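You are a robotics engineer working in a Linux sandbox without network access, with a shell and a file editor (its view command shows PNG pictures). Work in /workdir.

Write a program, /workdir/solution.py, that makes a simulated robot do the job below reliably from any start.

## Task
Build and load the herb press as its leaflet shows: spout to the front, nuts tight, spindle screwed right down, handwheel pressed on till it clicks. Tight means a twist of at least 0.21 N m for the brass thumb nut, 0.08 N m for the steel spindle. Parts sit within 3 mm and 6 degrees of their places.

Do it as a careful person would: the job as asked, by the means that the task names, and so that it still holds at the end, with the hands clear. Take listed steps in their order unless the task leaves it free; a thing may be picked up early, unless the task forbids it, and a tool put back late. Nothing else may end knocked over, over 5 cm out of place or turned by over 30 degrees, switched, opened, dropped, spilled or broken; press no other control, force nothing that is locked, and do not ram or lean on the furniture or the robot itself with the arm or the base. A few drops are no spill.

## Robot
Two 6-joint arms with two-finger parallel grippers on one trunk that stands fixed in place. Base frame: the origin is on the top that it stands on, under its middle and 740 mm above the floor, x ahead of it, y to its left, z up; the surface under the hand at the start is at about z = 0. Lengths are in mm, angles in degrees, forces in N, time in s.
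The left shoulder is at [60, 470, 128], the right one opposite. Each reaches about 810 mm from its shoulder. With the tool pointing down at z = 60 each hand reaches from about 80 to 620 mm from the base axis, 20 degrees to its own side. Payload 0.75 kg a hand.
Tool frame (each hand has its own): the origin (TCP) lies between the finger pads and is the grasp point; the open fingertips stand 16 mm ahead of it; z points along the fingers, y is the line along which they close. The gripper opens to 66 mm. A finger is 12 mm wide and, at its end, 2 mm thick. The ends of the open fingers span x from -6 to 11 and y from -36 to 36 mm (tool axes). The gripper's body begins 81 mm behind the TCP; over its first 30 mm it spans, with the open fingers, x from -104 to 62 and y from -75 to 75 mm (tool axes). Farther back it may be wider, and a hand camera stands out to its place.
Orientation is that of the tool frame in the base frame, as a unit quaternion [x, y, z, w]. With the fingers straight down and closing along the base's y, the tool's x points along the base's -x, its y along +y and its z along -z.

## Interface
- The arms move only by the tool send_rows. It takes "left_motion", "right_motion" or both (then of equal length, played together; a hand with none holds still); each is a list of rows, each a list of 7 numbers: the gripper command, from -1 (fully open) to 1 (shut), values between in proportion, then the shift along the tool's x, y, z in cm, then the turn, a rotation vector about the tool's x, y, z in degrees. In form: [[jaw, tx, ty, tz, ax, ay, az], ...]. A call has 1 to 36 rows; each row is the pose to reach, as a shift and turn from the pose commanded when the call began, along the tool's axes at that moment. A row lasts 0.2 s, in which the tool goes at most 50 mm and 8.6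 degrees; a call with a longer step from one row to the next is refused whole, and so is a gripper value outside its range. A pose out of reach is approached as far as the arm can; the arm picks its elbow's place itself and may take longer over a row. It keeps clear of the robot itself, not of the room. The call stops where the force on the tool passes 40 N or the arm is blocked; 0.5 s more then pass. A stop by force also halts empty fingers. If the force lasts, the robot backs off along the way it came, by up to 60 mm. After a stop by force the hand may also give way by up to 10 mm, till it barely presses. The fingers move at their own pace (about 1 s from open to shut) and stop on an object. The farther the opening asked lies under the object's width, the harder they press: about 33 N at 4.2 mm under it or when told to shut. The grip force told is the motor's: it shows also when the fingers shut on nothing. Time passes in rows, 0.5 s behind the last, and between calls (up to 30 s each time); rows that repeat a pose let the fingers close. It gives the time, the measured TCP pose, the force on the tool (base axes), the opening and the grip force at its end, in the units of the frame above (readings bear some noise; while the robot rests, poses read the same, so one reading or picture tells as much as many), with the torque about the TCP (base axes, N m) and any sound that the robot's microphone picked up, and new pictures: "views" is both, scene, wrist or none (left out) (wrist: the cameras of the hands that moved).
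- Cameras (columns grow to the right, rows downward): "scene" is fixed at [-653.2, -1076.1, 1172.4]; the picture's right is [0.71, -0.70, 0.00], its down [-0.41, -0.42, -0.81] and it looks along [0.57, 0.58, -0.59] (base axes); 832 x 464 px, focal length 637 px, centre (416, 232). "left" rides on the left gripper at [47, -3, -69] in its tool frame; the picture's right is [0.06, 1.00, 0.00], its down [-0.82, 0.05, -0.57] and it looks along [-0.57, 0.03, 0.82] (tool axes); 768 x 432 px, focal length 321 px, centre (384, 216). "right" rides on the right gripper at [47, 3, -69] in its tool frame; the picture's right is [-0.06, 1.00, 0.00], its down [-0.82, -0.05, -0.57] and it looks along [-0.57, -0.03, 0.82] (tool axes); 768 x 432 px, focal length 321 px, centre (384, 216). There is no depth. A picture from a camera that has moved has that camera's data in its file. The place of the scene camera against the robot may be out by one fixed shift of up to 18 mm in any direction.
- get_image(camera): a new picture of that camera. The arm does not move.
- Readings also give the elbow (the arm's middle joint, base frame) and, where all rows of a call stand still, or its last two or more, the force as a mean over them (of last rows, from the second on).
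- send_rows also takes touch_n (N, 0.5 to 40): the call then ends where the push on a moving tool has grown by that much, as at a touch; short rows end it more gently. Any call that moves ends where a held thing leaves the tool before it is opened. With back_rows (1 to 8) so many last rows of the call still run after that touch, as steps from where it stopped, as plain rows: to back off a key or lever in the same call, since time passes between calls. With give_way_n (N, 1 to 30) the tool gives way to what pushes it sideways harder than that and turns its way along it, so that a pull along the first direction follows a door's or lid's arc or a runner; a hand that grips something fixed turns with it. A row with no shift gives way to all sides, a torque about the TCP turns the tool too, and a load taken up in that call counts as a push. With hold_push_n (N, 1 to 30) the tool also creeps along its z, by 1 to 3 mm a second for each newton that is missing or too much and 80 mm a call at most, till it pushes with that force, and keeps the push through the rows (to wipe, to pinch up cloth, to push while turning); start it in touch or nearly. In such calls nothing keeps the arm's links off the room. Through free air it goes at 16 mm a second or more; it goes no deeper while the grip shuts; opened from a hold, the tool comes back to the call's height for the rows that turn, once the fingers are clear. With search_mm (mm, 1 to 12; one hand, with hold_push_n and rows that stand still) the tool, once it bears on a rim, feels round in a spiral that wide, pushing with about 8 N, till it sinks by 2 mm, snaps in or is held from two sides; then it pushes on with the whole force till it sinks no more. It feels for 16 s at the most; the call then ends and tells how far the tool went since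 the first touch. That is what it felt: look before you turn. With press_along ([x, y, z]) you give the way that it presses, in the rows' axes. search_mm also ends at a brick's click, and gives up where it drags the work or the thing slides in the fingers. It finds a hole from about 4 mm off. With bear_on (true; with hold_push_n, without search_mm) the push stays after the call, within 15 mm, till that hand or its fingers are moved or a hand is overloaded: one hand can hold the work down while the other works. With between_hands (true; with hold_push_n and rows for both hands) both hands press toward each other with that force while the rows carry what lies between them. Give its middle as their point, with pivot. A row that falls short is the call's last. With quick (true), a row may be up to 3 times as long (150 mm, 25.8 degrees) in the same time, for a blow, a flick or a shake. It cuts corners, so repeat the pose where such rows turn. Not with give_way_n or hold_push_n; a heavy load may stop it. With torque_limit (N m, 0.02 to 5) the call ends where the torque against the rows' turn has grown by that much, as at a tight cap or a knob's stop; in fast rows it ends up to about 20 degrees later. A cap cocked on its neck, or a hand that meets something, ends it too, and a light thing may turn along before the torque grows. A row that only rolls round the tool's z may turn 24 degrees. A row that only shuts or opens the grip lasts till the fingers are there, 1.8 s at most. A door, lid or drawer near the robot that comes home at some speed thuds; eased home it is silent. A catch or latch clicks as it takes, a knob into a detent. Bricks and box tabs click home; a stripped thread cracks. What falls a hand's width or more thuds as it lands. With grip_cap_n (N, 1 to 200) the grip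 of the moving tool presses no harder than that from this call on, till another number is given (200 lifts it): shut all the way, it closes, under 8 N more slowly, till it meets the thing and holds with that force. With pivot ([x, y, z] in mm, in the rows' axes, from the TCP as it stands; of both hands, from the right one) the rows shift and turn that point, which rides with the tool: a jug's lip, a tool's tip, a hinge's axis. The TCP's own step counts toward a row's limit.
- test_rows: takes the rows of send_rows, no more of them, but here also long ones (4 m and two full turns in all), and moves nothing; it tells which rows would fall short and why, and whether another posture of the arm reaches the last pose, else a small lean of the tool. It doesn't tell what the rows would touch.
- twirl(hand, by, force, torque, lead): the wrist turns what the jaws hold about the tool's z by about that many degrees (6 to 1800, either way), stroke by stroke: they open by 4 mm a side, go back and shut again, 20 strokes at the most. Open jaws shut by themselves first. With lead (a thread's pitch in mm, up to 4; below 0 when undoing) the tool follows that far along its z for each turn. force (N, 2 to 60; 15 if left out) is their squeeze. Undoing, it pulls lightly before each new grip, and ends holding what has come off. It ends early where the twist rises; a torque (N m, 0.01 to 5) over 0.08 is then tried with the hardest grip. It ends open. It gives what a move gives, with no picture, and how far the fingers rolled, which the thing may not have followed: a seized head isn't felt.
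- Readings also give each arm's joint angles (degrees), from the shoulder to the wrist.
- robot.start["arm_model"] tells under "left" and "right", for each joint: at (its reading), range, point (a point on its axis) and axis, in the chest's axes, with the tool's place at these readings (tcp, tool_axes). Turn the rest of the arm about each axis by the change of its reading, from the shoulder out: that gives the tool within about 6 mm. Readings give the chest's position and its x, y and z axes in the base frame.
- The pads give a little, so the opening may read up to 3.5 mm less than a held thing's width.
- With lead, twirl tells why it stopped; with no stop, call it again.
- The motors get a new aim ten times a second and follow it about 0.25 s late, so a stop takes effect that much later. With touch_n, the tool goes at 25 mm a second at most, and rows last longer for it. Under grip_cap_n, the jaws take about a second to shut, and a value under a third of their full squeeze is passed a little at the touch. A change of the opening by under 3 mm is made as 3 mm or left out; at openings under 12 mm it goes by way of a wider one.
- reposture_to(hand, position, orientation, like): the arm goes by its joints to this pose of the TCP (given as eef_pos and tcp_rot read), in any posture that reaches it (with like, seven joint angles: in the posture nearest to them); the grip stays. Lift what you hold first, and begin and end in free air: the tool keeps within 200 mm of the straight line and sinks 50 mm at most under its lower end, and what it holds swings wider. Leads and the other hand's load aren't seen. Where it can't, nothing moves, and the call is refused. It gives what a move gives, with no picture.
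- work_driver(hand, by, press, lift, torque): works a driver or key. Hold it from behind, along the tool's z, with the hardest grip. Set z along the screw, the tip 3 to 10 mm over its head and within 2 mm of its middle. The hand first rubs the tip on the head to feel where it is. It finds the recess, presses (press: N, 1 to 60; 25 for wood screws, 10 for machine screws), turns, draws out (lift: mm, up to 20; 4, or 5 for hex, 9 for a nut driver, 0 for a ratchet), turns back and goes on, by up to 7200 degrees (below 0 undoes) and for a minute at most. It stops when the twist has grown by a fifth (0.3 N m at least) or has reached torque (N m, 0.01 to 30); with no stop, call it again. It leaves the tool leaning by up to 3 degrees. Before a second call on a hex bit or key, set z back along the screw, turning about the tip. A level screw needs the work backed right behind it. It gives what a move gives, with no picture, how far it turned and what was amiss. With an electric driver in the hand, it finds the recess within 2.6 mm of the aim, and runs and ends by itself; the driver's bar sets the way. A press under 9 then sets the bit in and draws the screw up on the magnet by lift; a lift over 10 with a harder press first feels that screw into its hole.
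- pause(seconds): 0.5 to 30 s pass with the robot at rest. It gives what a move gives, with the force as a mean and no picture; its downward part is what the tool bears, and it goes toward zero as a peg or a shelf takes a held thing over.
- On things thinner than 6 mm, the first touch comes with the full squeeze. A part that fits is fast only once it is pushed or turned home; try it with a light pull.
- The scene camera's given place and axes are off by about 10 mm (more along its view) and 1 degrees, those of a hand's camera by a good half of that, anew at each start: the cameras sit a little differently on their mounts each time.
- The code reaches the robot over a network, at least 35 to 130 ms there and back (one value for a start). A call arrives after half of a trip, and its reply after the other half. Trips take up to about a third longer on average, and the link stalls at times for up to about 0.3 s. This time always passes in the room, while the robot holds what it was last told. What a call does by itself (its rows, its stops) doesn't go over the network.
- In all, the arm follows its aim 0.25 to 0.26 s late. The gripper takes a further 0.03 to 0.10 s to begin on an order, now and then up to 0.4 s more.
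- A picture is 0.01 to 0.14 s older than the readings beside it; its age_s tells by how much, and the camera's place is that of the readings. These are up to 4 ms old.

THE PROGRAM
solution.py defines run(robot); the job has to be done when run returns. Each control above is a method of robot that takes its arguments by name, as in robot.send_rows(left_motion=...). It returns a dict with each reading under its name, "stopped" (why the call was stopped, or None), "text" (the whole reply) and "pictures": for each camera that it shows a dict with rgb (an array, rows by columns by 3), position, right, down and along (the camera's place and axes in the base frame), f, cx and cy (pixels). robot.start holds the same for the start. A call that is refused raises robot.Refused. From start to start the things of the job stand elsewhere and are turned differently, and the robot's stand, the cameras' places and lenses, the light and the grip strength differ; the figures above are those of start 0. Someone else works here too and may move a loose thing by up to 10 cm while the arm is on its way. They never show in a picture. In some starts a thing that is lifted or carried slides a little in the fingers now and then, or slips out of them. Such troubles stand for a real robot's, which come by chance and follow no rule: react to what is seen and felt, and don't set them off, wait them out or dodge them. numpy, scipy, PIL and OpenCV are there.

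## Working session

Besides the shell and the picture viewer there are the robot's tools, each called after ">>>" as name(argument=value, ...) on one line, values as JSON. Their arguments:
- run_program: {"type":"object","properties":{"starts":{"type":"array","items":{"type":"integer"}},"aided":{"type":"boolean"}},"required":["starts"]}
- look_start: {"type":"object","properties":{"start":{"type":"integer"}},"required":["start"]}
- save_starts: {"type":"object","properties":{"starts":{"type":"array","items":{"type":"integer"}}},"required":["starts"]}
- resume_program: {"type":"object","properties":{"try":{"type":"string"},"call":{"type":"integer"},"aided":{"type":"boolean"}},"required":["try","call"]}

Start 0 reads:
clock: 0.0
left_eef_pos: [272.4, 94.7, 275.5]
left_tcp_rot: [0.003, 1.0, 0.006, -0.003]
left_force: [0.1, 0.4, 0.5]
left_moment: [0.0, 0.0, -0.02]
left_finger_gap: 65.9
left_grip_force: 0.0
left_joint angles: [60.5, 17.0, 0.0, 58.0, 0.0, 105.9, 60.2]
left_elbow: [131.0, 344.0, 398.0]
right_eef_pos: [326.5, -133.3, 275.3]
right_tcp_rot: [-0.002, 1.0, -0.006, -0.003]
right_force: [-0.4, 0.8, -1.1]
right_moment: [0.01, -0.02, 0.0]
right_finger_gap: 65.9
right_grip_force: 0.1
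right_joint angles: [51.7, 16.5, 0.0, 58.8, -0.1, 105.6, 51.4]
right_elbow: [147.8, -358.8, 399.0]
chest position: [0.1, -0.1, 128.0]
chest axes: [[1.0, 0.0, 0.0], [0.0, 1.0, 0.0], [0.0, 0.0, 1.0]]
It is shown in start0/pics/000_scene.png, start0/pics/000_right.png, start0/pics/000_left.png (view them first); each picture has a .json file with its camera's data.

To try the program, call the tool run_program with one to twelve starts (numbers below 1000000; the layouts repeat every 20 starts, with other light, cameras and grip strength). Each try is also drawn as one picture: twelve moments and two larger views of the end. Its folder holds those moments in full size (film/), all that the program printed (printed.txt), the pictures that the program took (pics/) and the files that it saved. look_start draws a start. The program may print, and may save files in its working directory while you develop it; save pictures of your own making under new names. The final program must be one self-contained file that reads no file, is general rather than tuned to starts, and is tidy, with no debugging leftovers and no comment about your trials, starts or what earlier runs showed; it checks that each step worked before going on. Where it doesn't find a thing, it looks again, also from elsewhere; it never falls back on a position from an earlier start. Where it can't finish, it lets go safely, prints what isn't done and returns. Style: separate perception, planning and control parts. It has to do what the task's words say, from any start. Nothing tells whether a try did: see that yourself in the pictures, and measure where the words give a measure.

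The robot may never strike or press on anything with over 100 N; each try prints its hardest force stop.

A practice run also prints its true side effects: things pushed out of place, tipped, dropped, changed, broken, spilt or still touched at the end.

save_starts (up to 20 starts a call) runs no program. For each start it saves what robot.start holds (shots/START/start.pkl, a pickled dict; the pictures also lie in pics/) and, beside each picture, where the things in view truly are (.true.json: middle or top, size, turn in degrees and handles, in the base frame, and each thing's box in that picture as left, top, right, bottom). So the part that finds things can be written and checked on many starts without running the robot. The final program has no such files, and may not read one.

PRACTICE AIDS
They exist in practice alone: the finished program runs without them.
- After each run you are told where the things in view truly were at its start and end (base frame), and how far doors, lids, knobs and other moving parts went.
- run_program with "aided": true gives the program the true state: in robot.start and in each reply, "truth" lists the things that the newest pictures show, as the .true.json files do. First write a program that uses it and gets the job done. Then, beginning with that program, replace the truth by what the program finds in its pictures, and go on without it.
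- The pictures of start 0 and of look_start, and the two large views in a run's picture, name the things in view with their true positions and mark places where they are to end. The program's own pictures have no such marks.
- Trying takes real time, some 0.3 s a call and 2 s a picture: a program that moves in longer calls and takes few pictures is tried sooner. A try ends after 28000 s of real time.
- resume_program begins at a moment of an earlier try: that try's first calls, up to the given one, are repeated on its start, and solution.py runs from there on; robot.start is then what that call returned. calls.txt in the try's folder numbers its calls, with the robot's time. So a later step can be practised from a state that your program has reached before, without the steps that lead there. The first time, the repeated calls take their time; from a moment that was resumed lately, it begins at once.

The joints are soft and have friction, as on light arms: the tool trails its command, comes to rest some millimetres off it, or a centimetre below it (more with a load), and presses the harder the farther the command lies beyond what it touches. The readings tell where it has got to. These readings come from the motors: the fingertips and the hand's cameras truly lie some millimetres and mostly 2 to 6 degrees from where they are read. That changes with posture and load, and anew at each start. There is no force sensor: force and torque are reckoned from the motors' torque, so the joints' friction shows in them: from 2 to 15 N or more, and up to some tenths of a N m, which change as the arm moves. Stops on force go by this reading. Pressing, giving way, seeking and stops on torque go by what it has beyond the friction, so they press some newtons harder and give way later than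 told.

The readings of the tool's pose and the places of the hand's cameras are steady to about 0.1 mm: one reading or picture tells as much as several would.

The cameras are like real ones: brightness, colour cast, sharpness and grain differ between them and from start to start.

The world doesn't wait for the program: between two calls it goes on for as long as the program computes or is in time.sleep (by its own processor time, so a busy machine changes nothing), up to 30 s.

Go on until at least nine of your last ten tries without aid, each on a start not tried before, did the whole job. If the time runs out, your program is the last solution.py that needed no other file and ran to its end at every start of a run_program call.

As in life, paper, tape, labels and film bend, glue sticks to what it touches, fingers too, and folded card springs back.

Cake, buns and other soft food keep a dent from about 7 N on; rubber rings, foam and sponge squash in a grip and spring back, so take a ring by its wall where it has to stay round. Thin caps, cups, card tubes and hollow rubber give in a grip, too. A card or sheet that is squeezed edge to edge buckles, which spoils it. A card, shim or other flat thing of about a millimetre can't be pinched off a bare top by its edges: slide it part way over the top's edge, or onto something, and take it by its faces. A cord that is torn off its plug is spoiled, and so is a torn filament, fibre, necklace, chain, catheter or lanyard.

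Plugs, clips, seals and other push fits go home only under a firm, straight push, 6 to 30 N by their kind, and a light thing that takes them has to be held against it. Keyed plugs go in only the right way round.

```bash
cd /workdir; ls -laR . | head -50; nproc; python3 -c "import cv2, scipy, numpy; print(cv2.__version__, scipy.__version__, numpy.__version__)"; for f in start0/pics/*.json; do echo $f; cat $f; echo; done
```

```text
.:
total 16
drwxr-xr-x  4 agent agent 4096 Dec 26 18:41 .
drwxr-xr-x 22 root  root  4096 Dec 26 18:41 ..
drwxr-xr-x  2 agent agent 4096 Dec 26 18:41 pics
drwxr-xr-x  3 agent agent 4096 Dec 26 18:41 start0

./pics:
total 8
drwxr-xr-x 2 agent agent 4096 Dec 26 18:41 .
drwxr-xr-x 4 agent agent 4096 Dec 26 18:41 ..

./start0:
total 12
drwxr-xr-x 3 agent agent 4096 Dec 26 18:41 .
drwxr-xr-x 4 agent agent 4096 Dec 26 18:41 ..
drwxr-xr-x 2 agent agent 4096 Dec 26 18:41 pics

./start0/pics:
total 1628
drwxr-xr-x 2 agent agent   4096 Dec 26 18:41 .
drwxr-xr-x 3 agent agent   4096 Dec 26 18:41 ..
-rw-r--r-- 1 agent agent    193 Jan  1  1970 000_left.json
-rw-r--r-- 1 agent agent 508930 Jan  1  1970 000_left.png
-rw-r--r-- 1 agent agent    197 Jan  1  1970 000_right.json
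-rw-r--r-- 1 agent agent 500360 Jan  1  1970 000_right.png
-rw-r--r-- 1 agent agent    197 Jan  1  1970 000_scene.json
-rw-r--r-- 1 agent agent 627427 Jan  1  1970 000_scene.png
2
4.12.0 1.16.1 2.3.5
start0/pics/000_left.json
{"position": [226.6, 90.4, 343.6], "right": [-0.0562, 0.9983, 0.0143], "down": [0.821, 0.0381, 0.5696], "along": [0.5681, 0.0437, -0.8218], "f": 320.6, "cx": 384.0, "cy": 216.0, "age_s": 0.107}
start0/pics/000_right.json
{"position": [281.1, -130.4, 343.7], "right": [0.0545, 0.9985, -0.0112], "down": [0.8212, -0.0384, 0.5692], "along": [0.5679, -0.0402, -0.822], "f": 320.6, "cx": 384.0, "cy": 216.0, "age_s": 0.112}
start0/pics/000_scene.json
{"position": [-653.2, -1076.1, 1172.4], "right": [0.711, -0.7032, 0.0], "down": [-0.4135, -0.4181, -0.8088], "along": [0.5688, 0.5751, -0.588], "f": 637.4, "cx": 416.0, "cy": 232.0, "age_s": 0.096}
```

View /workdir/start0/pics/000_scene.png

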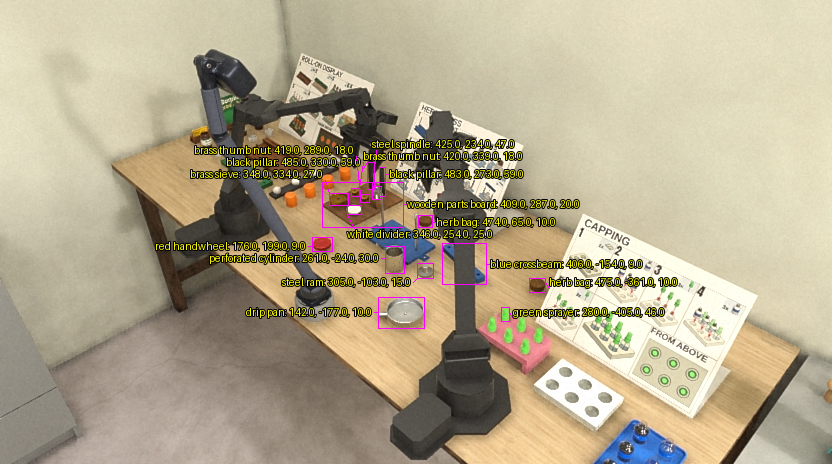

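View /workdir/start0/pics/000_right.png

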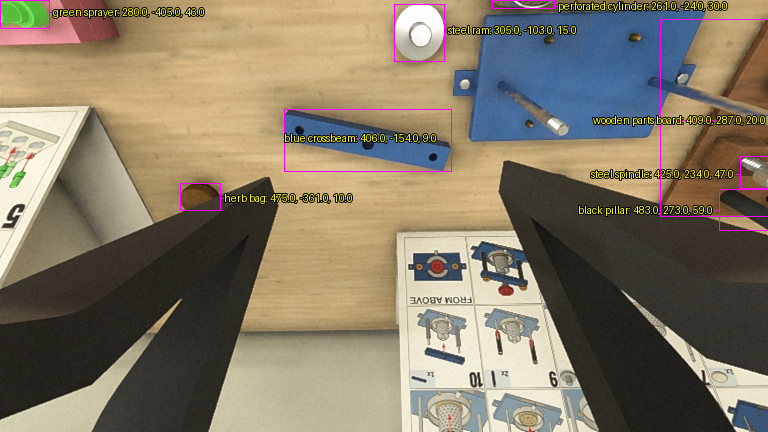

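View /workdir/start0/pics/000_left.png

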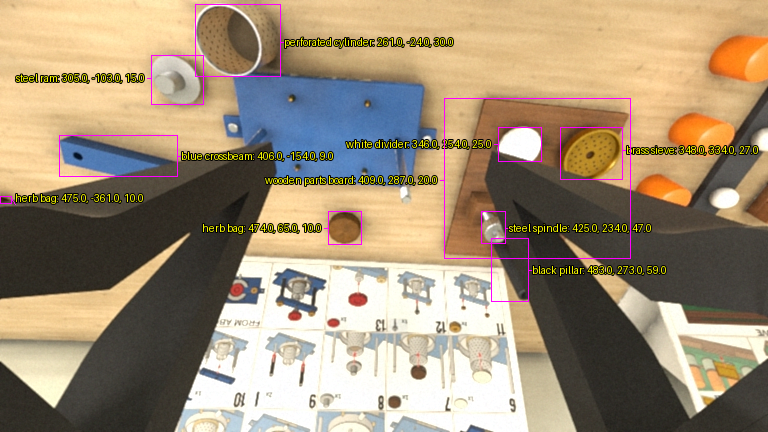

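>>> save_starts(starts=[0,1,2,3,4,5,6,7,8,9,10,11,12,13,14,15,16,17,18,19])

```text
shots/0: start.pkl, pics/000_scene.true.json, pics/000_right.true.json, pics/000_left.true.json
shots/1: start.pkl, pics/000_scene.true.json, pics/000_right.true.json, pics/000_left.true.json
shots/2: start.pkl, pics/000_scene.true.json, pics/000_right.true.json, pics/000_left.true.json
shots/3: start.pkl, pics/000_scene.true.json, pics/000_right.true.json, pics/000_left.true.json
shots/4: start.pkl, pics/000_scene.true.json, pics/000_right.true.json, pics/000_left.true.json
shots/5: start.pkl, pics/000_scene.true.json, pics/000_right.true.json, pics/000_left.true.json
shots/6: start.pkl, pics/000_scene.true.json, pics/000_right.true.json, pics/000_left.true.json
shots/7: start.pkl, pics/000_scene.true.json, pics/000_right.true.json, pics/000_left.true.json
shots/8: start.pkl, pics/000_scene.true.json, pics/000_right.true.json, pics/000_left.true.json
shots/9: start.pkl, pics/000_scene.true.json, pics/000_right.true.json, pics/000_left.true.json
shots/10: start.pkl, pics/000_scene.true.json, pics/000_right.true.json, pics/000_left.true.json
shots/11: start.pkl, pics/000_scene.true.json, pics/000_right.true.json, pics/000_left.true.json
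shots/12: start.pkl, pics/000_scene.true.json, pics/000_right.true.json, pics/000_left.true.json
shots/13: start.pkl, pics/000_scene.true.json, pics/000_right.true.json, pics/000_left.true.json
shots/14: start.pkl, pics/000_scene.true.json, pics/000_right.true.json, pics/000_left.true.json
shots/15: start.pkl, pics/000_scene.true.json, pics/000_right.true.json, pics/000_left.true.json
shots/16: start.pkl, pics/000_scene.true.json, pics/000_right.true.json, pics/000_left.true.json
shots/17: start.pkl, pics/000_scene.true.json, pics/000_right.true.json, pics/000_left.true.json
shots/18: start.pkl, pics/000_scene.true.json, pics/000_right.true.json, pics/000_left.true.json
shots/19: start.pkl, pics/000_scene.true.json, pics/000_right.true.json, pics/000_left.true.json
```

>>> look_start(start=1)

```text
clock: 0.0
left_eef_pos: [281.7, 61.6, 275.0]
left_tcp_rot: [0.002, 1.0, 0.007, -0.004]
left_force: [0.6, 0.5, 0.1]
left_moment: [0.04, 0.01, 0.01]
left_finger_gap: 65.9
left_grip_force: 0.1
left_joint angles: [61.5, 26.5, 0.0, 43.0, 0.1, 111.4, 61.2]
left_elbow: [149.1, 306.1, 369.9]
right_eef_pos: [296.3, -192.3, 276.4]
right_tcp_rot: [-0.002, 1.0, -0.005, -0.004]
right_force: [-0.8, -0.8, -0.7]
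right_moment: [0.0, -0.01, -0.01]
right_finger_gap: 65.9
right_grip_force: 0.1
right_joint angles: [49.6, 2.3, 0.0, 78.0, 0.0, 100.5, 49.3]
right_elbow: [106.0, -416.0, 424.9]
chest position: [-0.1, 0.1, 127.9]
chest axes: [[1.0, 0.0004, 0.0], [-0.0004, 1.0, 0.0], [0.0, 0.0, 1.0]]
pictures: runs/002_start1/pics/000_scene.png, runs/002_start1/pics/000_right.png, runs/002_start1/pics/000_left.png
```

```bash
cd /workdir; cat shots/0/pics/000_scene.true.json; echo; echo; cat shots/0/pics/000_left.true.json; echo; python3 -c "
import pickle
d=pickle.load(open('shots/0/start.pkl','rb'))
for k,v in d.items():
    if k=='pictures':
        for c,p in v.items(): print(c,{a:(b if a!='rgb' else b.shape) for a,b in p.items()})
    else: print(k,':',v)
"
```

```text
{"time_s": 0.0, "things": [{"name": "drip pan", "centre": [142.0, -177.0, 10.0], "size": [98.0, 119.0, 20.0], "yaw": -128.0, "tilt": 0, "foot_top_z": [0.0, 20.0], "box": [378, 297, 424, 328]}, {"name": "brass sieve", "centre": [348.0, 334.0, 27.0], "size": [60.0, 60.0, 10.0], "yaw": -92.0, "tilt": 0, "foot_top_z": [22.0, 32.0], "box": [329, 193, 348, 205]}, {"name": "perforated cylinder", "centre": [261.0, -24.0, 30.0], "size": [51.0, 51.0, 60.0], "yaw": 30.0, "tilt": 0, "foot_top_z": [0.0, 60.0], "box": [385, 246, 404, 273]}, {"name": "herb bag", "centre": [474.0, 65.0, 10.0], "size": [44.0, 44.0, 20.0], "yaw": 128.0, "tilt": 0, "foot_top_z": [0.0, 20.0], "box": [418, 215, 432, 227]}, {"name": "white divider", "centre": [346.0, 254.0, 25.0], "size": [44.0, 44.0, 6.0], "yaw": -92.0, "tilt": 0, "foot_top_z": [22.0, 28.0], "box": [347, 205, 361, 214]}, {"name": "herb bag", "centre": [475.0, -361.0, 10.0], "size": [44.0, 44.0, 20.0], "yaw": -87.0, "tilt": 0, "foot_top_z": [0.0, 20.0], "box": [529, 278, 545, 292]}, {"name":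 "steel ram", "centre": [305.0, -103.0, 15.0], "size": [45.0, 45.0, 30.0], "yaw": 4.0, "tilt": 0, "foot_top_z": [0.0, 30.0], "box": [417, 263, 433, 278]}, {"name": "black pillar", "centre": [485.0, 330.0, 59.0], "size": [18.0, 18.0, 98.0], "yaw": -92.0, "tilt": 0, "foot_top_z": [10.0, 108.0], "box": [367, 162, 374, 189]}, {"name": "black pillar", "centre": [483.0, 273.0, 59.0], "size": [18.0, 18.0, 98.0], "yaw": -92.0, "tilt": 0, "foot_top_z": [10.0, 108.0], "box": [379, 167, 385, 196]}, {"name": "blue crossbeam", "centre": [406.0, -154.0, 9.0], "size": [176.0, 28.0, 18.0], "yaw": -103.0, "tilt": 0, "foot_top_z": [0.0, 18.0], "box": [442, 243, 486, 284]}, {"name": "brass thumb nut", "centre": [420.0, 339.0, 18.0], "size": [28.0, 28.0, 15.0], "yaw": -92.0, "tilt": 0, "foot_top_z": [10.0, 25.0], "box": [351, 188, 359, 196]}, {"name": "brass thumb nut", "centre": [419.0, 289.0, 18.0], "size": [28.0, 28.0, 15.0], "yaw": -92.0, "tilt": 0, "foot_top_z": [10.0, 25.0], "box": [360, 194, 369, 202]}, {"name": "steel spindle", "centre": [425.0, 234.0, 47.0], "size": [26.0, 26.0, 75.0], "yaw": -92.0, "tilt": 0, "foot_top_z": [10.0, 85.0], "box": [372, 186, 381, 199]}, {"name": "red handwheel", "centre": [176.0, 199.0, 9.0], "size": [55.0, 55.0, 18.0], "yaw": 58.0, "tilt": 0, "foot_top_z": [0.0, 18.0], "box": [312, 237, 332, 251]}, {"name": "green sprayer", "centre": [280.0, -405.0, 46.0], "size": [20.0, 20.0, 72.0], "yaw": -59.0, "tilt": 0, "foot_top_z": [10.0, 82.0], "box": [501, 307, 509, 321]}, {"name": "wooden parts board", "centre": [409.0, 287.0, 20.0], "size": [160.0, 210.0, 40.0], "yaw": -92.0, "tilt": 0, "foot_top_z": [0.0, 40.0], "box": [322, 182, 403, 227]}]}

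{"time_s": 0.0, "things": [{"name": "drip pan", "centre": [142.0, -177.0, 10.0], "size": [98.0, 119.0, 20.0], "yaw": -128.0, "tilt": 0, "foot_top_z": [0.0, 20.0]}, {"name": "brass sieve", "centre": [348.0, 334.0, 27.0], "size": [60.0, 60.0, 10.0], "yaw": -92.0, "tilt": 0, "foot_top_z": [22.0, 32.0], "box": [560, 127, 622, 179]}, {"name": "perforated cylinder", "centre": [261.0, -24.0, 30.0], "size": [51.0, 51.0, 60.0], "yaw": 30.0, "tilt": 0, "foot_top_z": [0.0, 60.0], "box": [195, 4, 280, 76]}, {"name": "herb bag", "centre": [474.0, 65.0, 10.0], "size": [44.0, 44.0, 20.0], "yaw": 128.0, "tilt": 0, "foot_top_z": [0.0, 20.0], "box": [328, 211, 361, 244]}, {"name": "white divider", "centre": [346.0, 254.0, 25.0], "size": [44.0, 44.0, 6.0], "yaw": -92.0, "tilt": 0, "foot_top_z": [22.0, 28.0], "box": [498, 127, 541, 161]}, {"name": "herb bag", "centre": [475.0, -361.0, 10.0], "size": [44.0, 44.0, 20.0], "yaw": -87.0, "tilt": 0, "foot_top_z": [0.0, 20.0], "box": [0, 196, 11, 203]}, {"name": "steel ram", "centre": [305.0, -103.0, 15.0], "size": [45.0, 45.0, 30.0], "yaw": 4.0, "tilt": 0, "foot_top_z": [0.0, 30.0], "box": [151, 55, 203, 104]}, {"name": "black pillar", "centre": [485.0, 330.0, 59.0], "size": [18.0, 18.0, 98.0], "yaw": -92.0, "tilt": 0, "foot_top_z": [10.0, 108.0]}, {"name": "black pillar", "centre": [483.0, 273.0, 59.0], "size": [18.0, 18.0, 98.0], "yaw": -92.0, "tilt": 0, "foot_top_z": [10.0, 108.0], "box": [491, 238, 528, 301]}, {"name": "blue crossbeam", "centre": [406.0, -154.0, 9.0], "size": [176.0, 28.0, 18.0], "yaw": -103.0, "tilt": 0, "foot_top_z": [0.0, 18.0], "box": [59, 135, 177, 176]}, {"name": "brass thumb nut", "centre": [420.0, 339.0, 18.0], "size": [28.0, 28.0, 15.0], "yaw": -92.0, "tilt": 0, "foot_top_z": [10.0, 25.0]}, {"name": "brass thumb nut",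 "centre": [419.0, 289.0, 18.0], "size": [28.0, 28.0, 15.0], "yaw": -92.0, "tilt": 0, "foot_top_z": [10.0, 25.0]}, {"name": "steel spindle", "centre": [425.0, 234.0, 47.0], "size": [26.0, 26.0, 75.0], "yaw": -92.0, "tilt": 0, "foot_top_z": [10.0, 85.0], "box": [481, 211, 505, 243]}, {"name": "red handwheel", "centre": [176.0, 199.0, 9.0], "size": [55.0, 55.0, 18.0], "yaw": 58.0, "tilt": 0, "foot_top_z": [0.0, 18.0]}, {"name": "green sprayer", "centre": [280.0, -405.0, 46.0], "size": [20.0, 20.0, 72.0], "yaw": -59.0, "tilt": 0, "foot_top_z": [10.0, 82.0]}, {"name": "wooden parts board", "centre": [409.0, 287.0, 20.0], "size": [160.0, 210.0, 40.0], "yaw": -92.0, "tilt": 0, "foot_top_z": [0.0, 40.0], "box": [444, 98, 630, 258]}]}
stopped : None
text : clock: 0.0
left_eef_pos: [272.4, 94.7, 275.5]
left_tcp_rot: [0.003, 1.0, 0.006, -0.003]
left_force: [0.1, 0.4, 0.5]
left_moment: [0.0, 0.0, -0.02]
left_finger_gap: 65.9
left_grip_force: 0.0
left_joint angles: [60.5, 17.0, 0.0, 58.0, 0.0, 105.9, 60.2]
left_elbow: [131.0, 344.0, 398.0]
right_eef_pos: [326.5, -133.3, 275.3]
right_tcp_rot: [-0.002, 1.0, -0.006, -0.003]
right_force: [-0.4, 0.8, -1.1]
right_moment: [0.01, -0.02, 0.0]
right_finger_gap: 65.9
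right_grip_force: 0.1
right_joint angles: [51.7, 16.5, 0.0, 58.8, -0.1, 105.6, 51.4]
right_elbow: [147.8, -358.8, 399.0]
chest position: [0.1, -0.1, 128.0]
chest axes: [[1.0, 0.0, 0.0], [0.0, 1.0, 0.0], [0.0, 0.0, 1.0]]
clock : 0.0
left_eef_pos : [272.4, 94.7, 275.5]
left_tcp_rot : [0.003, 1.0, 0.006, -0.003]
left_force : [0.1, 0.4, 0.5]
left_moment : [0.0, 0.0, -0.02]
left_finger_gap : 65.9
left_grip_force : 0.0
left_joint angles : [60.5, 17.0, 0.0, 58.0, 0.0, 105.9, 60.2]
left_elbow : [131.0, 344.0, 398.0]
right_eef_pos : [326.5, -133.3, 275.3]
right_tcp_rot : [-0.002, 1.0, -0.006, -0.003]
right_force : [-0.4, 0.8, -1.1]
right_moment : [0.01, -0.02, 0.0]
right_finger_gap : 65.9
right_grip_force : 0.1
right_joint angles : [51.7, 16.5, 0.0, 58.8, -0.1, 105.6, 51.4]
right_elbow : [147.8, -358.8, 399.0]
chest position : [0.1, -0.1, 128.0]
chest axes : [[1.0, 0.0, 0.0], [0.0, 1.0, 0.0], [0.0, 0.0, 1.0]]
scene {'position': array([ -653.2, -1076.1,  1172.4]), 'right': array([ 0.711 , -0.7032,  0.    ]), 'down': array([-0.4135, -0.4181, -0.8088]), 'along': array([ 0.5688,  0.5751, -0.588 ]), 'f': 637.4, 'cx': 416.0, 'cy': 232.0, 'age_s': 0.096, 'rgb': (464, 832, 3)}
right {'position': array([ 281.1, -130.4,  343.7]), 'right': array([ 0.0545,  0.9985, -0.0112]), 'down': array([ 0.8212, -0.0384,  0.5692]), 'along': array([ 0.5679, -0.0402, -0.822 ]), 'f': 320.6, 'cx': 384.0, 'cy': 216.0, 'age_s': 0.112, 'rgb': (432, 768, 3)}
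left {'position': array([226.6,  90.4, 343.6]), 'right': array([-0.0562,  0.9983,  0.0143]), 'down': array([0.821 , 0.0381, 0.5696]), 'along': array([ 0.5681,  0.0437, -0.8218]), 'f': 320.6, 'cx': 384.0, 'cy': 216.0, 'age_s': 0.107, 'rgb': (432, 768, 3)}
arm_model : {'left': {'at': [60.49, 16.97, 0.0, 58.03, 0.05, 105.86, 60.18], 'range': [[-175.0, 175.0], [-104.0, 70.0], [0.0, 0.0], [2.0, 178.0], [-175.0, 175.0], [-105.0, 126.0], [-175.0, 175.0]], 'point': [[60.0, 470.0, -48.0], [60.0, 470.0, 0.0], [60.0, 470.0, 0.0], [131.2, 344.2, 269.6], [226.3, 176.1, 321.4], [273.9, 92.1, 347.3], [273.1, 93.4, 242.5]], 'axis': [[0.0, 0.0, -1.0], [0.8703, 0.4926, 0.0], [0.0, 0.0, 0.0], [0.8703, 0.4926, 0.0], [-0.4758, 0.8406, -0.2589], [0.8704, 0.4924, -0.0008], [0.0081, -0.0127, 0.9999]], 'slides': [False, False, False, False, False, False, False], 'tcp': [272.4, 94.6, 147.5], 'tool_axes': [[-1.0, 0.0048, 0.0074], [0.0049, 0.9999, 0.0126], [-0.0073, 0.0127, -0.9999]]}, 'right': {'at': [51.65, 16.47, 0.0, 58.82, -0.05, 105.56, 51.36], 'range': [[-175.0, 175.0], [-104.0, 70.0], [0.0, 0.0], [2.0, 178.0], [-175.0, 175.0], [-105.0, 126.0], [-175.0, 175.0]], 'point': [[60.0, -470.0, -48.0], [60.0, -470.0, 0.0], [60.0, -470.0, 0.0], [148.2, -358.5, 270.8], [268.2, -206.8, 321.6], [328.2, -130.9, 347.0], [327.3, -132.2, 242.3]], 'axis': [[0.0, 0.0, 1.0], [-0.7843, 0.6204, 0.0], [0.0, 0.0, 0.0], [-0.7843, 0.6204, 0.0], [0.6001, 0.7586, 0.2539], [-0.7841, 0.6206, -0.0008], [-0.0086, -0.0122, -0.9999]], 'slides': [False, False, False, False, False, False, False], 'tcp': [326.6, -133.4, 147.3], 'tool_axes': [[-1.0, -0.004, 0.0078], [-0.0041, 0.9999, -0.0122], [-0.0078, -0.0122, -0.9999]]}}
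```

View /workdir/runs/002_start1/pics/000_scene.png

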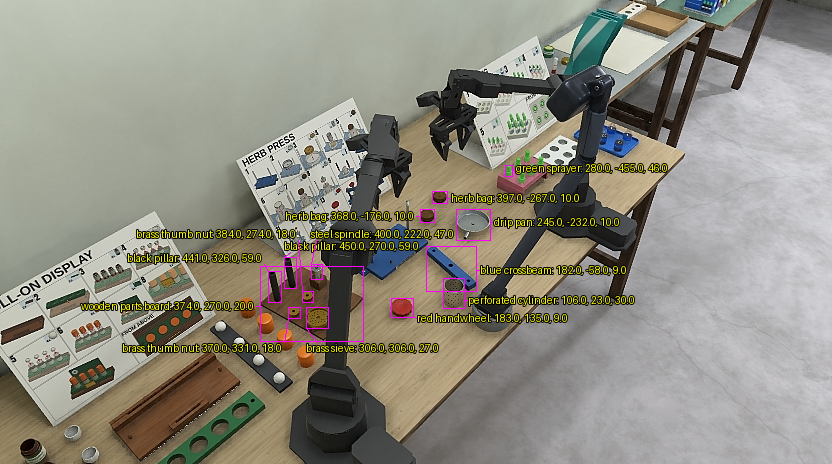

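View /workdir/runs/002_start1/pics/000_left.png

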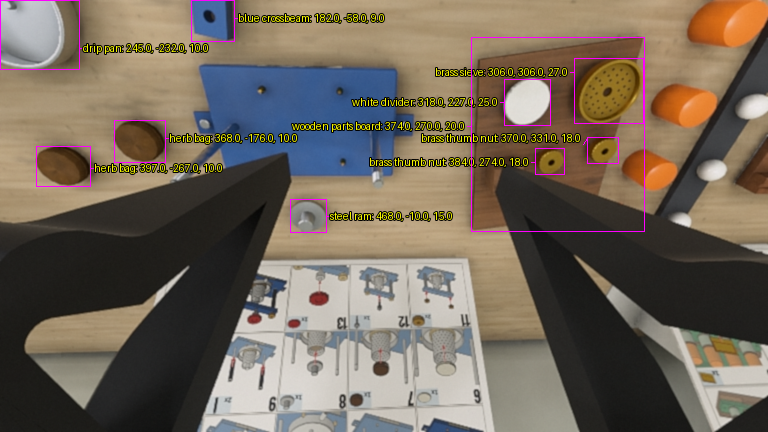

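```bash
cd /workdir; cat > tab.py <<'E'
import json,pickle,numpy as np
for s in range(20):
    T={}
    for c in ['scene','left','right']:
        for t in json.load(open(f'shots/{s}/pics/000_{c}.true.json'))['things']:
            T[(t['name'],tuple(t['centre']))]=t
    d=pickle.load(open(f'shots/{s}/start.pkl','rb'))
    print('==',s,'cam',d['pictures']['scene']['position'],d['pictures']['scene']['f'],d['pictures']['left']['f'],d['pictures']['right']['f'],d['left_eef_pos'],d['right_eef_pos'],d['chest position'], d['arm_model']['left']['point'][1], d['arm_model']['right']['point'][1])
    print('   ','; '.join(f"{k[0].split()[-1]} {int(k[1][0])},{int(k[1][1])},{int(k[1][2])} y{int(t['yaw'])}" for k,t in sorted(T.items())))
E
python3 tab.py
python3 -c "
import cv2,numpy as np,pickle
for c in ['scene','left','right']:
  for h in range(2):
    ims=[]
    for s in range(h*10,h*10+10):
        d=pickle.load(open(f'shots/{s}/start.pkl','rb'))
        im=d['pictures'][c]['rgb'][:,:,::-1].copy()
        cv2.putText(im,str(s),(5,30),0,1,(0,0,255),2)
        ims.append(cv2.resize(im,(640,360),interpolation=cv2.INTER_AREA))
    ims+= [np.zeros_like(ims[0])]*2
    cv2.imwrite(f'pics/sheet_{c}_{h}.png',np.vstack([np.hstack(ims[i*3:i*3+3]) for i in range(4)]))
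"
```

```text
== 0 cam [ -653.2 -1076.1  1172.4] 637.4 320.6 320.6 [272.4, 94.7, 275.5] [326.5, -133.3, 275.3] [0.1, -0.1, 128.0] [60.0, 470.0, 0.0] [60.0, -470.0, 0.0]
    pillar 483,273,59 y-92; pillar 485,330,59 y-92; crossbeam 406,-154,9 y-103; sieve 348,334,27 y-92; nut 419,289,18 y-92; nut 420,339,18 y-92; pan 142,-177,10 y-128; sprayer 280,-405,46 y-59; bag 474,65,10 y128; bag 475,-361,10 y-87; cylinder 261,-24,30 y30; handwheel 176,199,9 y58; ram 305,-103,15 y4; spindle 425,234,47 y-92; divider 346,254,25 y-92; board 409,287,20 y-92
== 1 cam [-568.1  899.6 1264.1] 637.4 320.6 320.6 [281.7, 61.6, 275.0] [296.3, -192.3, 276.4] [-0.1, 0.1, 127.9] [60.0, 470.0, 0.0] [60.0, -470.0, 0.0]
    pillar 441,326,59 y-81; pillar 450,270,59 y-81; crossbeam 182,-58,9 y-10; sieve 306,306,27 y-81; nut 370,331,18 y69; nut 384,274,18 y-81; pan 245,-232,10 y-160; sprayer 280,-455,46 y-59; bag 368,-176,10 y-155; bag 397,-267,10 y109; cylinder 106,23,30 y-101; handwheel 183,135,9 y-26; ram 468,-10,15 y61; spindle 400,222,47 y-81; divider 318,227,25 y-81; board 374,270,20 y-81
== 2 cam [164.  761.2 620.6] 547.9 320.6 320.6 [275.4, 85.3, 275.4] [267.4, -107.6, 312.2] [0.1, 0.1, 128.1] [60.0, 470.0, 0.0] [60.0, -470.0, 0.0]
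    pillar 466,324,59 y-89; pillar 467,267,59 y-89; crossbeam 186,44,9 y166; sieve 329,321,27 y-89; nut 401,330,18 y-89; nut 402,280,18 y-89; pan 250,-125,10 y26; sprayer 280,-405,46 y-59; bag 399,-289,10 y134; bag 467,-159,10 y-123; cylinder 463,43,30 y-40; handwheel 214,151,9 y165; ram 462,-59,15 y-113; spindle 411,226,47 y-89; divider 331,241,25 y-89; board 392,277,20 y-89
== 3 cam [-146.2 -370.8  927.8] 599.3 320.6 320.6 [332.7, 117.6, 274.9] [319.3, -150.9, 275.6] [-0.1, 0.1, 127.8] [60.0, 470.0, 0.0] [60.0, -470.0, 0.0]
    pillar 472,333,59 y-80; pillar 482,277,59 y-80; crossbeam 139,-79,9 y101; sieve 337,310,27 y-80; nut 407,329,18 y-80; nut 416,280,18 y-80; pan 461,59,10 y170; sprayer 280,-405,46 y-59; bag 221,-127,10 y-120; bag 469,-159,10 y-103; cylinder 299,-123,30 y78; handwheel 145,192,9 y-36; ram 531,-228,15 y-165; spindle 449,152,11 y135; divider 351,231,25 y-80; board 406,276,20 y-80
== 4 cam [104.8 790.1 404.7] 637.4 320.6 320.6 [277.6, 79.2, 295.6] [284.3, -210.7, 321.0] [-0.2, -0.1, 128.1] [60.0, 470.0, 0.0] [60.0, -470.0, 0.0]
    pillar 486,195,59 y-91; pillar 487,252,59 y-91; crossbeam 156,-43,9 y-166; sieve 350,254,27 y-91; nut 421,210,18 y-91; nut 422,260,18 y-91; pan 245,-270,10 y-75; sprayer 280,-505,46 y-59; bag 437,-384,10 y149; bag 473,-22,10 y-35; cylinder 475,-244,30 y81; handwheel 229,175,9 y-65; ram 460,-170,15 y88; spindle 425,103,11 y-86; divider 348,174,25 y-91; board 411,208,20 y-91
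== 5 cam [-403.   891.  1416.3] 637.4 320.6 320.6 [277.2, 79.5, 275.5] [308.2, -172.2, 306.7] [-0.1, 0.0, 128.2] [60.0, 470.0, 0.0] [60.0, -470.0, 0.0]
    pillar 461,243,59 y-96; pillar 467,300,59 y-96; crossbeam 182,73,9 y126; sieve 331,315,27 y-96; nut 398,264,18 y-96; nut 403,314,18 y-96; pan 199,-193,10 y-20; sprayer 280,-405,46 y-59; bag 408,-123,10 y23; bag 482,-35,10 y118; cylinder 342,-210,30 y-147; handwheel 197,285,9 y57; ram 472,-229,15 y-92; spindle 400,210,47 y-96; divider 322,236,25 y-96; board 388,263,20 y-96
== 6 cam [-384.6  834.2 1516.7] 637.4 320.6 320.6 [315.2, 160.1, 276.0] [273.2, -92.4, 275.3] [-0.1, 0.1, 128.1] [60.0, 470.0, 0.0] [60.0, -470.0, 0.0]
    pillar 468,290,59 y-93; pillar 471,347,59 y-93; crossbeam 99,134,9 y-118; sieve 334,355,27 y-93; nut 404,308,18 y-93; nut 407,357,18 y-93; pan 251,-208,10 y-121; bag 378,-180,10 y-112; bag 541,-202,10 y-27; cylinder 330,-324,30 y-93; leaflet 640,111,133 y-90; handwheel 216,166,9 y114; ram 241,-75,15 y10; spindle 409,253,47 y-93; divider 330,275,25 y-93; board 394,306,20 y-93
== 7 cam [  84.2  255.3 1042.1] 530.3 320.6 320.6 [277.6, 78.8, 275.1] [304.0, -179.9, 317.1] [-0.1, 0.0, 127.9] [60.0, 470.0, 0.0] [60.0, -470.0, 0.0]
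    pillar 460,276,59 y-88; pillar 462,219,59 y-88; crossbeam 167,-78,9 y142; sieve 323,272,27 y-88; nut 397,231,18 y-88; nut 414,283,18 y-145; pan 284,-278,10 y-105; bag 463,42,10 y150; bag 483,-365,10 y-111; cap 245,350,20 y-90; cylinder 432,-239,30 y-92; handwheel 119,101,9 y160; ram 549,-258,15 y149; spindle 407,177,47 y-88; divider 326,192,25 y-88; board 387,229,20 y-88
== 8 cam [-187.6 -562.4 1184.5] 637.4 320.6 320.6 [286.3, 207.3, 276.1] [277.8, -77.0, 274.9] [-0.0, 0.1, 128.1] [60.0, 470.0, 0.0] [60.0, -470.0, 0.0]
    pillar 435,318,59 y-90; pillar 435,375,59 y-90; crossbeam 141,209,9 y-165; sieve 298,375,27 y-90; nut 370,332,18 y-90; nut 370,382,18 y-90; pan 220,-142,10 y123; sprayer 280,-355,46 y-59; bag 227,58,10 y-94; bag 405,-138,10 y160; cylinder 110,103,30 y-93; handwheel 125,309,9 y64; ram 516,-169,15 y3; spindle 379,278,47 y-90; divider 299,295,25 y-90; board 360,330,20 y-90
== 9 cam [-399.4  997.3 1342.8] 637.4 320.6 320.6 [267.0, 110.6, 311.5] [267.6, -107.9, 303.8] [0.1, 0.1, 127.9] [60.0, 470.0, 0.0] [60.0, -470.0, 0.0]
    pillar 431,317,59 y-77; pillar 444,262,59 y-77; crossbeam 116,2,9 y112; sieve 298,287,27 y-77; nut 361,324,18 y-68; nut 377,261,18 y-77; pan 251,-168,10 y88; sprayer 280,-405,46 y-59; bag 410,-263,10 y-80; bag 476,39,10 y80; cylinder 464,-146,30 y-18; handwheel 100,161,9 y-36; ram 380,-179,15 y-128; spindle 397,210,47 y-77; divider 315,209,25 y-77; board 368,257,20 y-77
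== 10 cam [-202.3  839.6 1558.6] 637.4 320.6 320.6 [271.4, 99.4, 313.1] [300.2, -185.6, 276.6] [-0.0, -0.1, 128.1] [60.0, 470.0, 0.0] [60.0, -470.0, 0.0]
    pillar 476,285,59 y-94; pillar 480,341,59 y-94; crossbeam 225,-25,9 y-107; sieve 343,350,27 y-94; nut 412,303,18 y-94; nut 415,353,18 y-94; pan 459,-84,10 y-4; sprayer 230,-405,46 y34; sprayer 280,-405,46 y-59; bag 324,-271,10 y31; bag 359,-165,10 y-124; cylinder 232,-262,30 y130; handwheel 228,264,9 y-25; ram 597,-223,15 y165; spindle 444,187,11 y-104; divider 338,271,25 y-94
== 11 cam [  97.3  264.4 1041.9] 513.6 320.6 320.6 [331.9, 120.4, 274.9] [321.6, -145.2, 275.4] [0.0, -0.1, 128.0] [60.0, 470.0, 0.0] [60.0, -470.0, 0.0]
    pillar 464,377,59 y-88; pillar 466,320,59 y-88; crossbeam 186,62,9 y-69; sieve 327,371,27 y-88; nut 399,382,18 y-88; nut 401,332,18 y-88; pan 225,-193,10 y175; sprayer 280,-405,46 y-59; bag 362,-328,10 y-53; bag 469,-71,10 y-167; cylinder 394,-164,30 y-42; handwheel 222,220,9 y133; ram 474,-214,15 y1; spindle 411,278,47 y-88; divider 330,292,25 y-88; board 391,329,20 y-88
== 12 cam [-245.9 -962.2  877.2] 637.4 320.6 320.6 [326.4, 133.4, 275.7] [325.2, -138.2, 275.6] [-0.1, -0.0, 128.2] [60.0, 470.0, 0.0] [60.0, -470.0, 0.0]
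    pillar 434,366,59 y-71; pillar 453,312,59 y-71; crossbeam 153,-71,9 y154; sieve 305,323,27 y-71; nut 371,352,18 y-71; nut 387,305,18 y-71; pan 479,-254,10 y-165; sprayer 280,-405,46 y-59; bag 253,-201,10 y-83; bag 457,-27,10 y24; cylinder 232,85,30 y157; handwheel 99,191,9 y0; ram 347,-155,15 y5; spindle 412,256,47 y-71; divider 330,247,25 y-71; board 378,300,20 y-71
== 13 cam [ 55.7 831.6 692.6] 533.5 320.6 320.6 [330.8, 123.1, 275.4] [274.8, -88.7, 275.3] [-0.1, 0.3, 128.0] [60.0, 470.0, 0.0] [60.0, -470.0, 0.0]
    pillar 464,356,59 y-105; pillar 479,411,59 y-105; crossbeam 298,-6,9 y0; sieve 347,448,27 y-105; nut 418,435,18 y-105; nut 424,382,18 y161; pan 449,-179,10 y-88; sprayer 230,-305,46 y34; sprayer 280,-305,46 y-59; bag 246,-76,10 y-77; bag 477,-55,10 y124; cylinder 477,230,30 y124; handwheel 154,293,9 y-33; ram 593,-144,15 y105; spindle 384,274,11 y43; divider 326,371,25 y-105
== 14 cam [-574.9  839.5 1351.6] 637.4 320.6 320.6 [324.5, 139.4, 275.4] [261.1, -123.2, 306.6] [-0.1, -0.1, 128.1] [60.0, 470.0, 0.0] [60.0, -470.0, 0.0]
    pillar 481,301,59 y-93; pillar 484,358,59 y-93; crossbeam 197,-18,9 y-132; sieve 347,364,27 y-93; nut 417,318,18 y-93; nut 420,368,18 y-93; pan 149,-259,10 y-77; sprayer 230,-405,46 y34; sprayer 280,-405,46 y-59; bag 454,-93,10 y-95; bag 476,27,10 y-39; cylinder 477,-176,30 y130; handwheel 165,196,9 y-158; ram 367,-115,15 y161; divider 343,284,25 y-93; board 407,316,20 y-93
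== 15 cam [ -432.1 -1033.9  1314.5] 637.4 320.6 320.6 [396.6, 469.4, 297.4] [319.0, -316.4, 303.8] [-0.3, -0.2, 128.0] [60.0, 470.0, 0.0] [60.0, -470.0, 0.0]
    pillar 473,231,59 y-89; pillar 474,174,59 y-89; crossbeam 125,-114,9 y131; sieve 336,228,27 y-89; nut 407,237,18 y-89; nut 408,187,18 y-89; pan 266,-291,10 y-8; bag 460,-222,10 y53; bag 461,-132,10 y-180; cylinder 245,-83,30 y-166; handwheel 134,123,9 y156; ram 450,-314,15 y-2; spindle 418,133,47 y-89; divider 337,148,25 y-89; ball 395,430,19 y90; ball 470,430,19 y90
== 16 cam [-185.9 -618.4  533.2] 555.1 320.6 320.6 [323.2, 142.7, 275.5] [319.0, -150.8, 275.3] [-0.1, 0.0, 128.1] [60.0, 470.0, 0.0] [60.0, -470.0, 0.0]
    pillar 439,336,59 y-81; pillar 448,279,59 y-81; crossbeam 180,43,9 y-104; sieve 303,313,27 y-81; nut 373,332,18 y-81; nut 382,283,18 y-81; pan 222,-222,10 y-67; sprayer 280,-405,46 y-59; bag 268,51,10 y-131; bag 647,-114,10 y-155; cylinder 456,22,30 y101; handwheel 167,186,9 y80; ram 393,-154,15 y75; spindle 398,231,47 y-81; divider 317,234,25 y-81; board 372,279,20 y-81
== 17 cam [-402.9 -702.6 1063.8] 637.4 320.6 320.6 [331.9, 253.9, 276.5] [300.5, -469.8, 324.7] [-0.1, -0.1, 128.0] [60.0, 470.0, 0.0] [60.0, -470.0, 0.0]
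    pillar 432,448,59 y-80; pillar 442,392,59 y-80; crossbeam 145,138,9 y-9; sieve 297,423,27 y-80; nut 366,443,18 y-80; nut 375,394,18 y-80; pan 339,-120,10 y11; sprayer 230,-405,46 y96; sprayer 280,-405,46 y3; bag 444,23,10 y-137; bag 582,-168,10 y28; cylinder 291,6,30 y60; handwheel 170,305,9 y167; ram 192,-6,15 y-131; spindle 393,342,47 y-80; divider 311,344,25 y-80
== 18 cam [-39.5 816.1 659.2] 593.4 320.6 320.6 [317.8, 153.7, 275.5] [275.6, -85.2, 275.6] [0.0, 0.0, 128.1] [60.0, 470.0, 0.0] [60.0, -470.0, 0.0]
    pillar 462,312,59 y-94; pillar 466,368,59 y-94; crossbeam 135,93,9 y-173; sieve 330,378,27 y-94; nut 398,330,18 y-94; nut 402,380,18 y-94; pan 145,-35,10 y85; bag 429,-296,10 y-157; bag 611,-239,10 y11; cylinder 463,-196,30 y-129; leaflet 615,98,133 y-89; handwheel 195,226,9 y-65; ram 457,3,15 y77; spindle 403,276,47 y-94; divider 324,298,25 y-94; board 388,329,20 y-94
== 19 cam [-59.9 616.7 878.4] 618.1 320.6 320.6 [396.5, 470.7, 293.0] [319.8, -269.1, 297.9] [-0.2, 0.1, 128.1] [60.0, 470.0, 0.0] [60.0, -470.0, 0.0]
    pillar 420,170,59 y-97; pillar 427,226,59 y-97; crossbeam 241,-76,9 y-98; sieve 291,243,27 y-97; nut 357,192,18 y-97; nut 363,241,18 y-97; pan 250,-328,10 y121; bag 410,-200,10 y80; bag 466,-27,10 y-23; cylinder 102,-76,30 y46; handwheel 138,109,9 y135; ram 492,-354,15 y101; spindle 359,137,47 y-97; divider 281,164,25 y-97; ball 395,430,19 y90; ball 470,430,19 y90
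```

View /workdir/pics/sheet_scene_0.png

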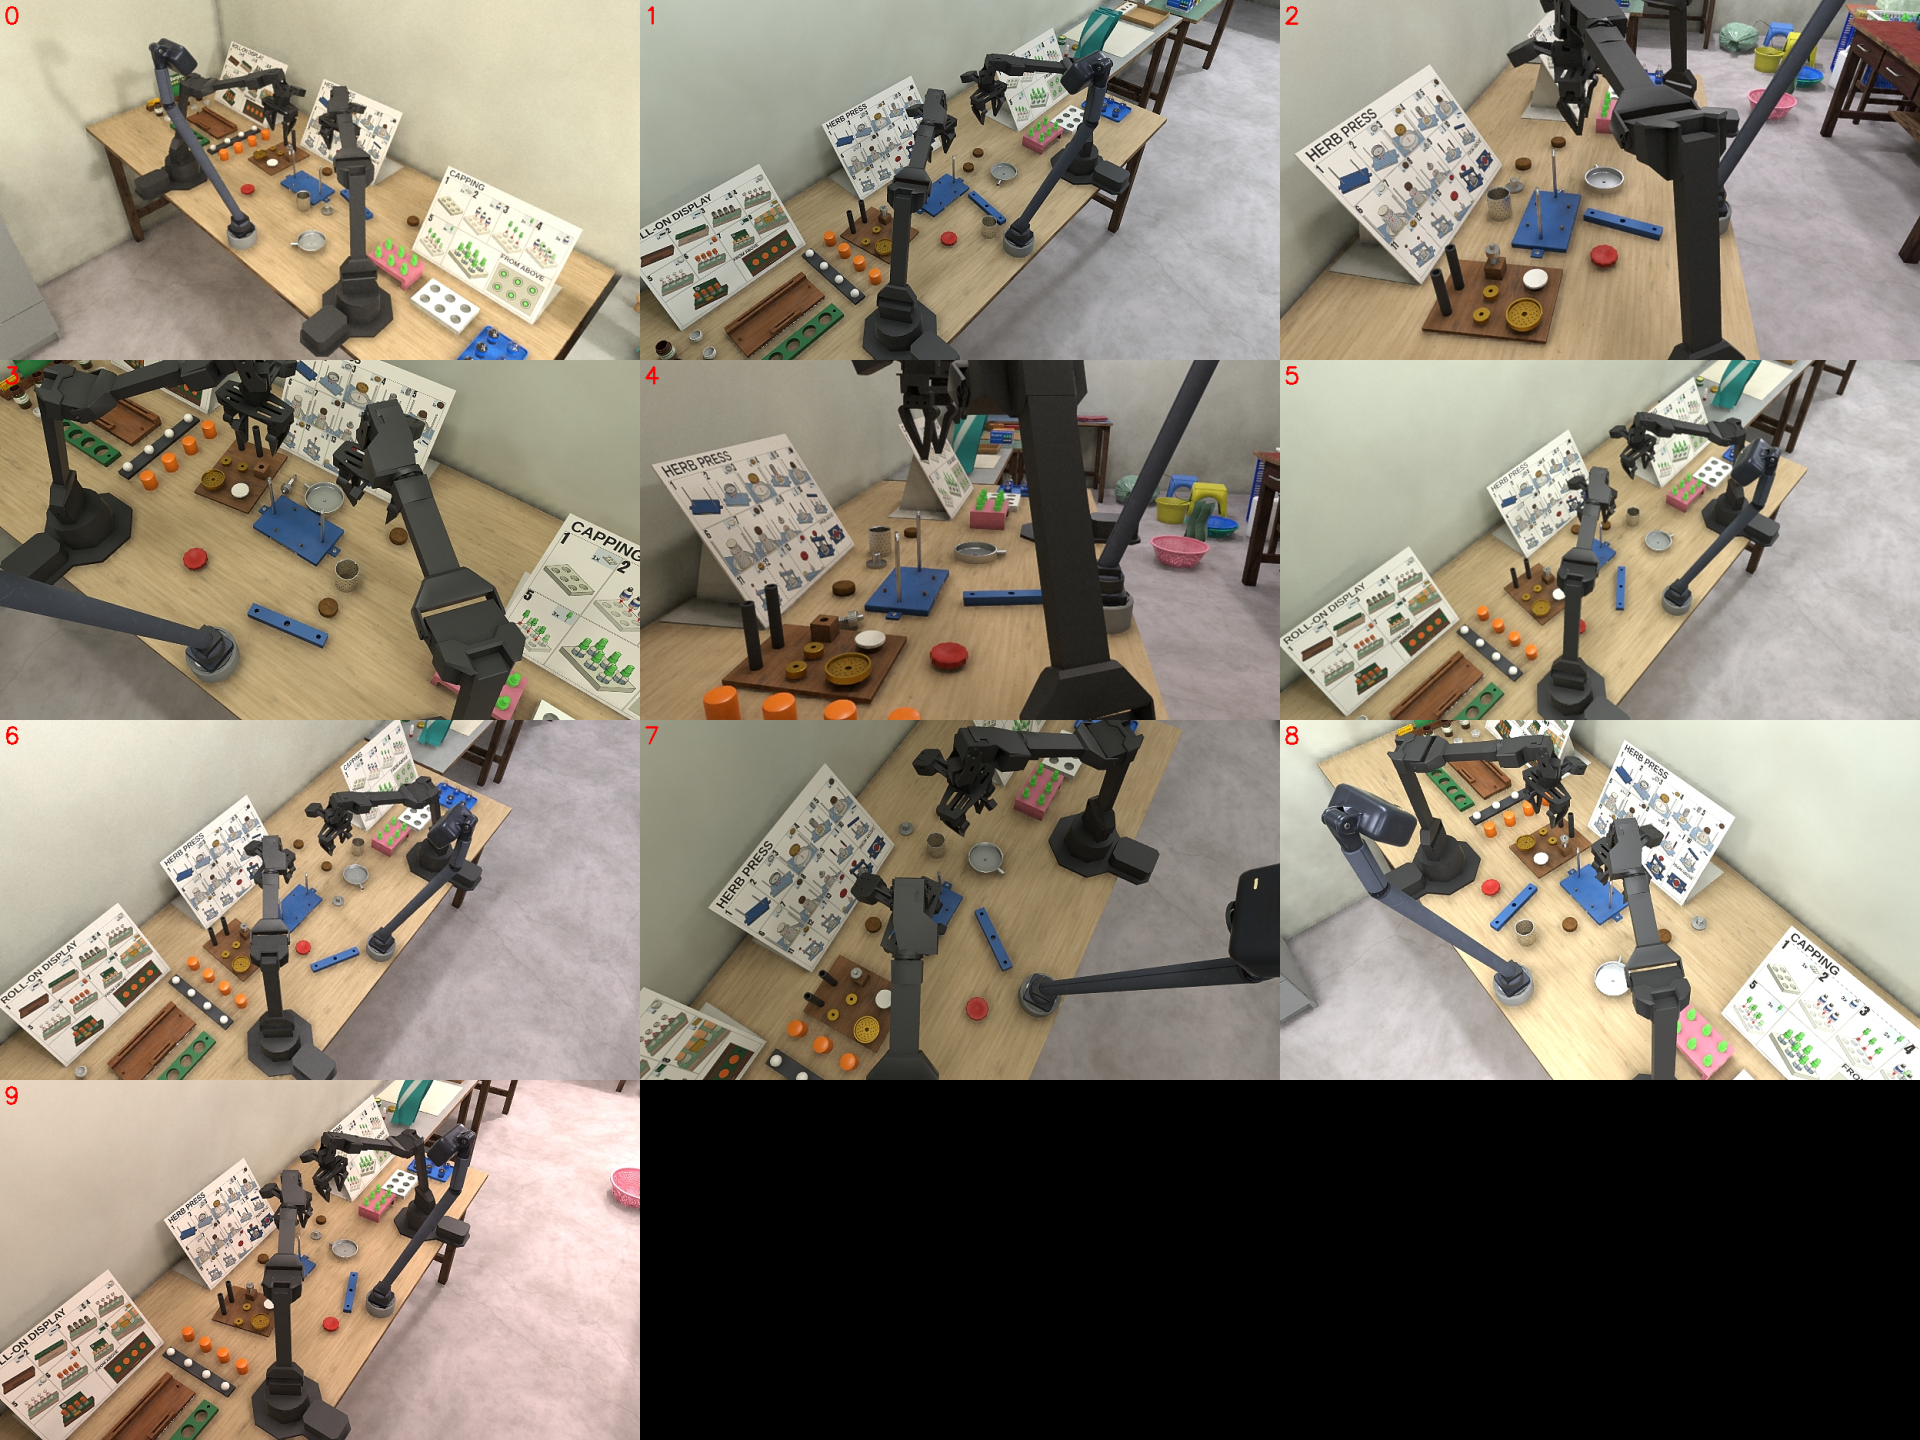

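```bash
cd /workdir; python3 -c "
import cv2,numpy as np,pickle
def g(s,c): return pickle.load(open(f'shots/{s}/start.pkl','rb'))['pictures'][c]['rgb'][:,:,::-1].copy()
cv2.imwrite('pics/a.png',cv2.resize(g(4,'scene')[80:464,0:640],None,fx=2.6,fy=2.6,interpolation=cv2.INTER_CUBIC))
"
```

```text
(no output)
```

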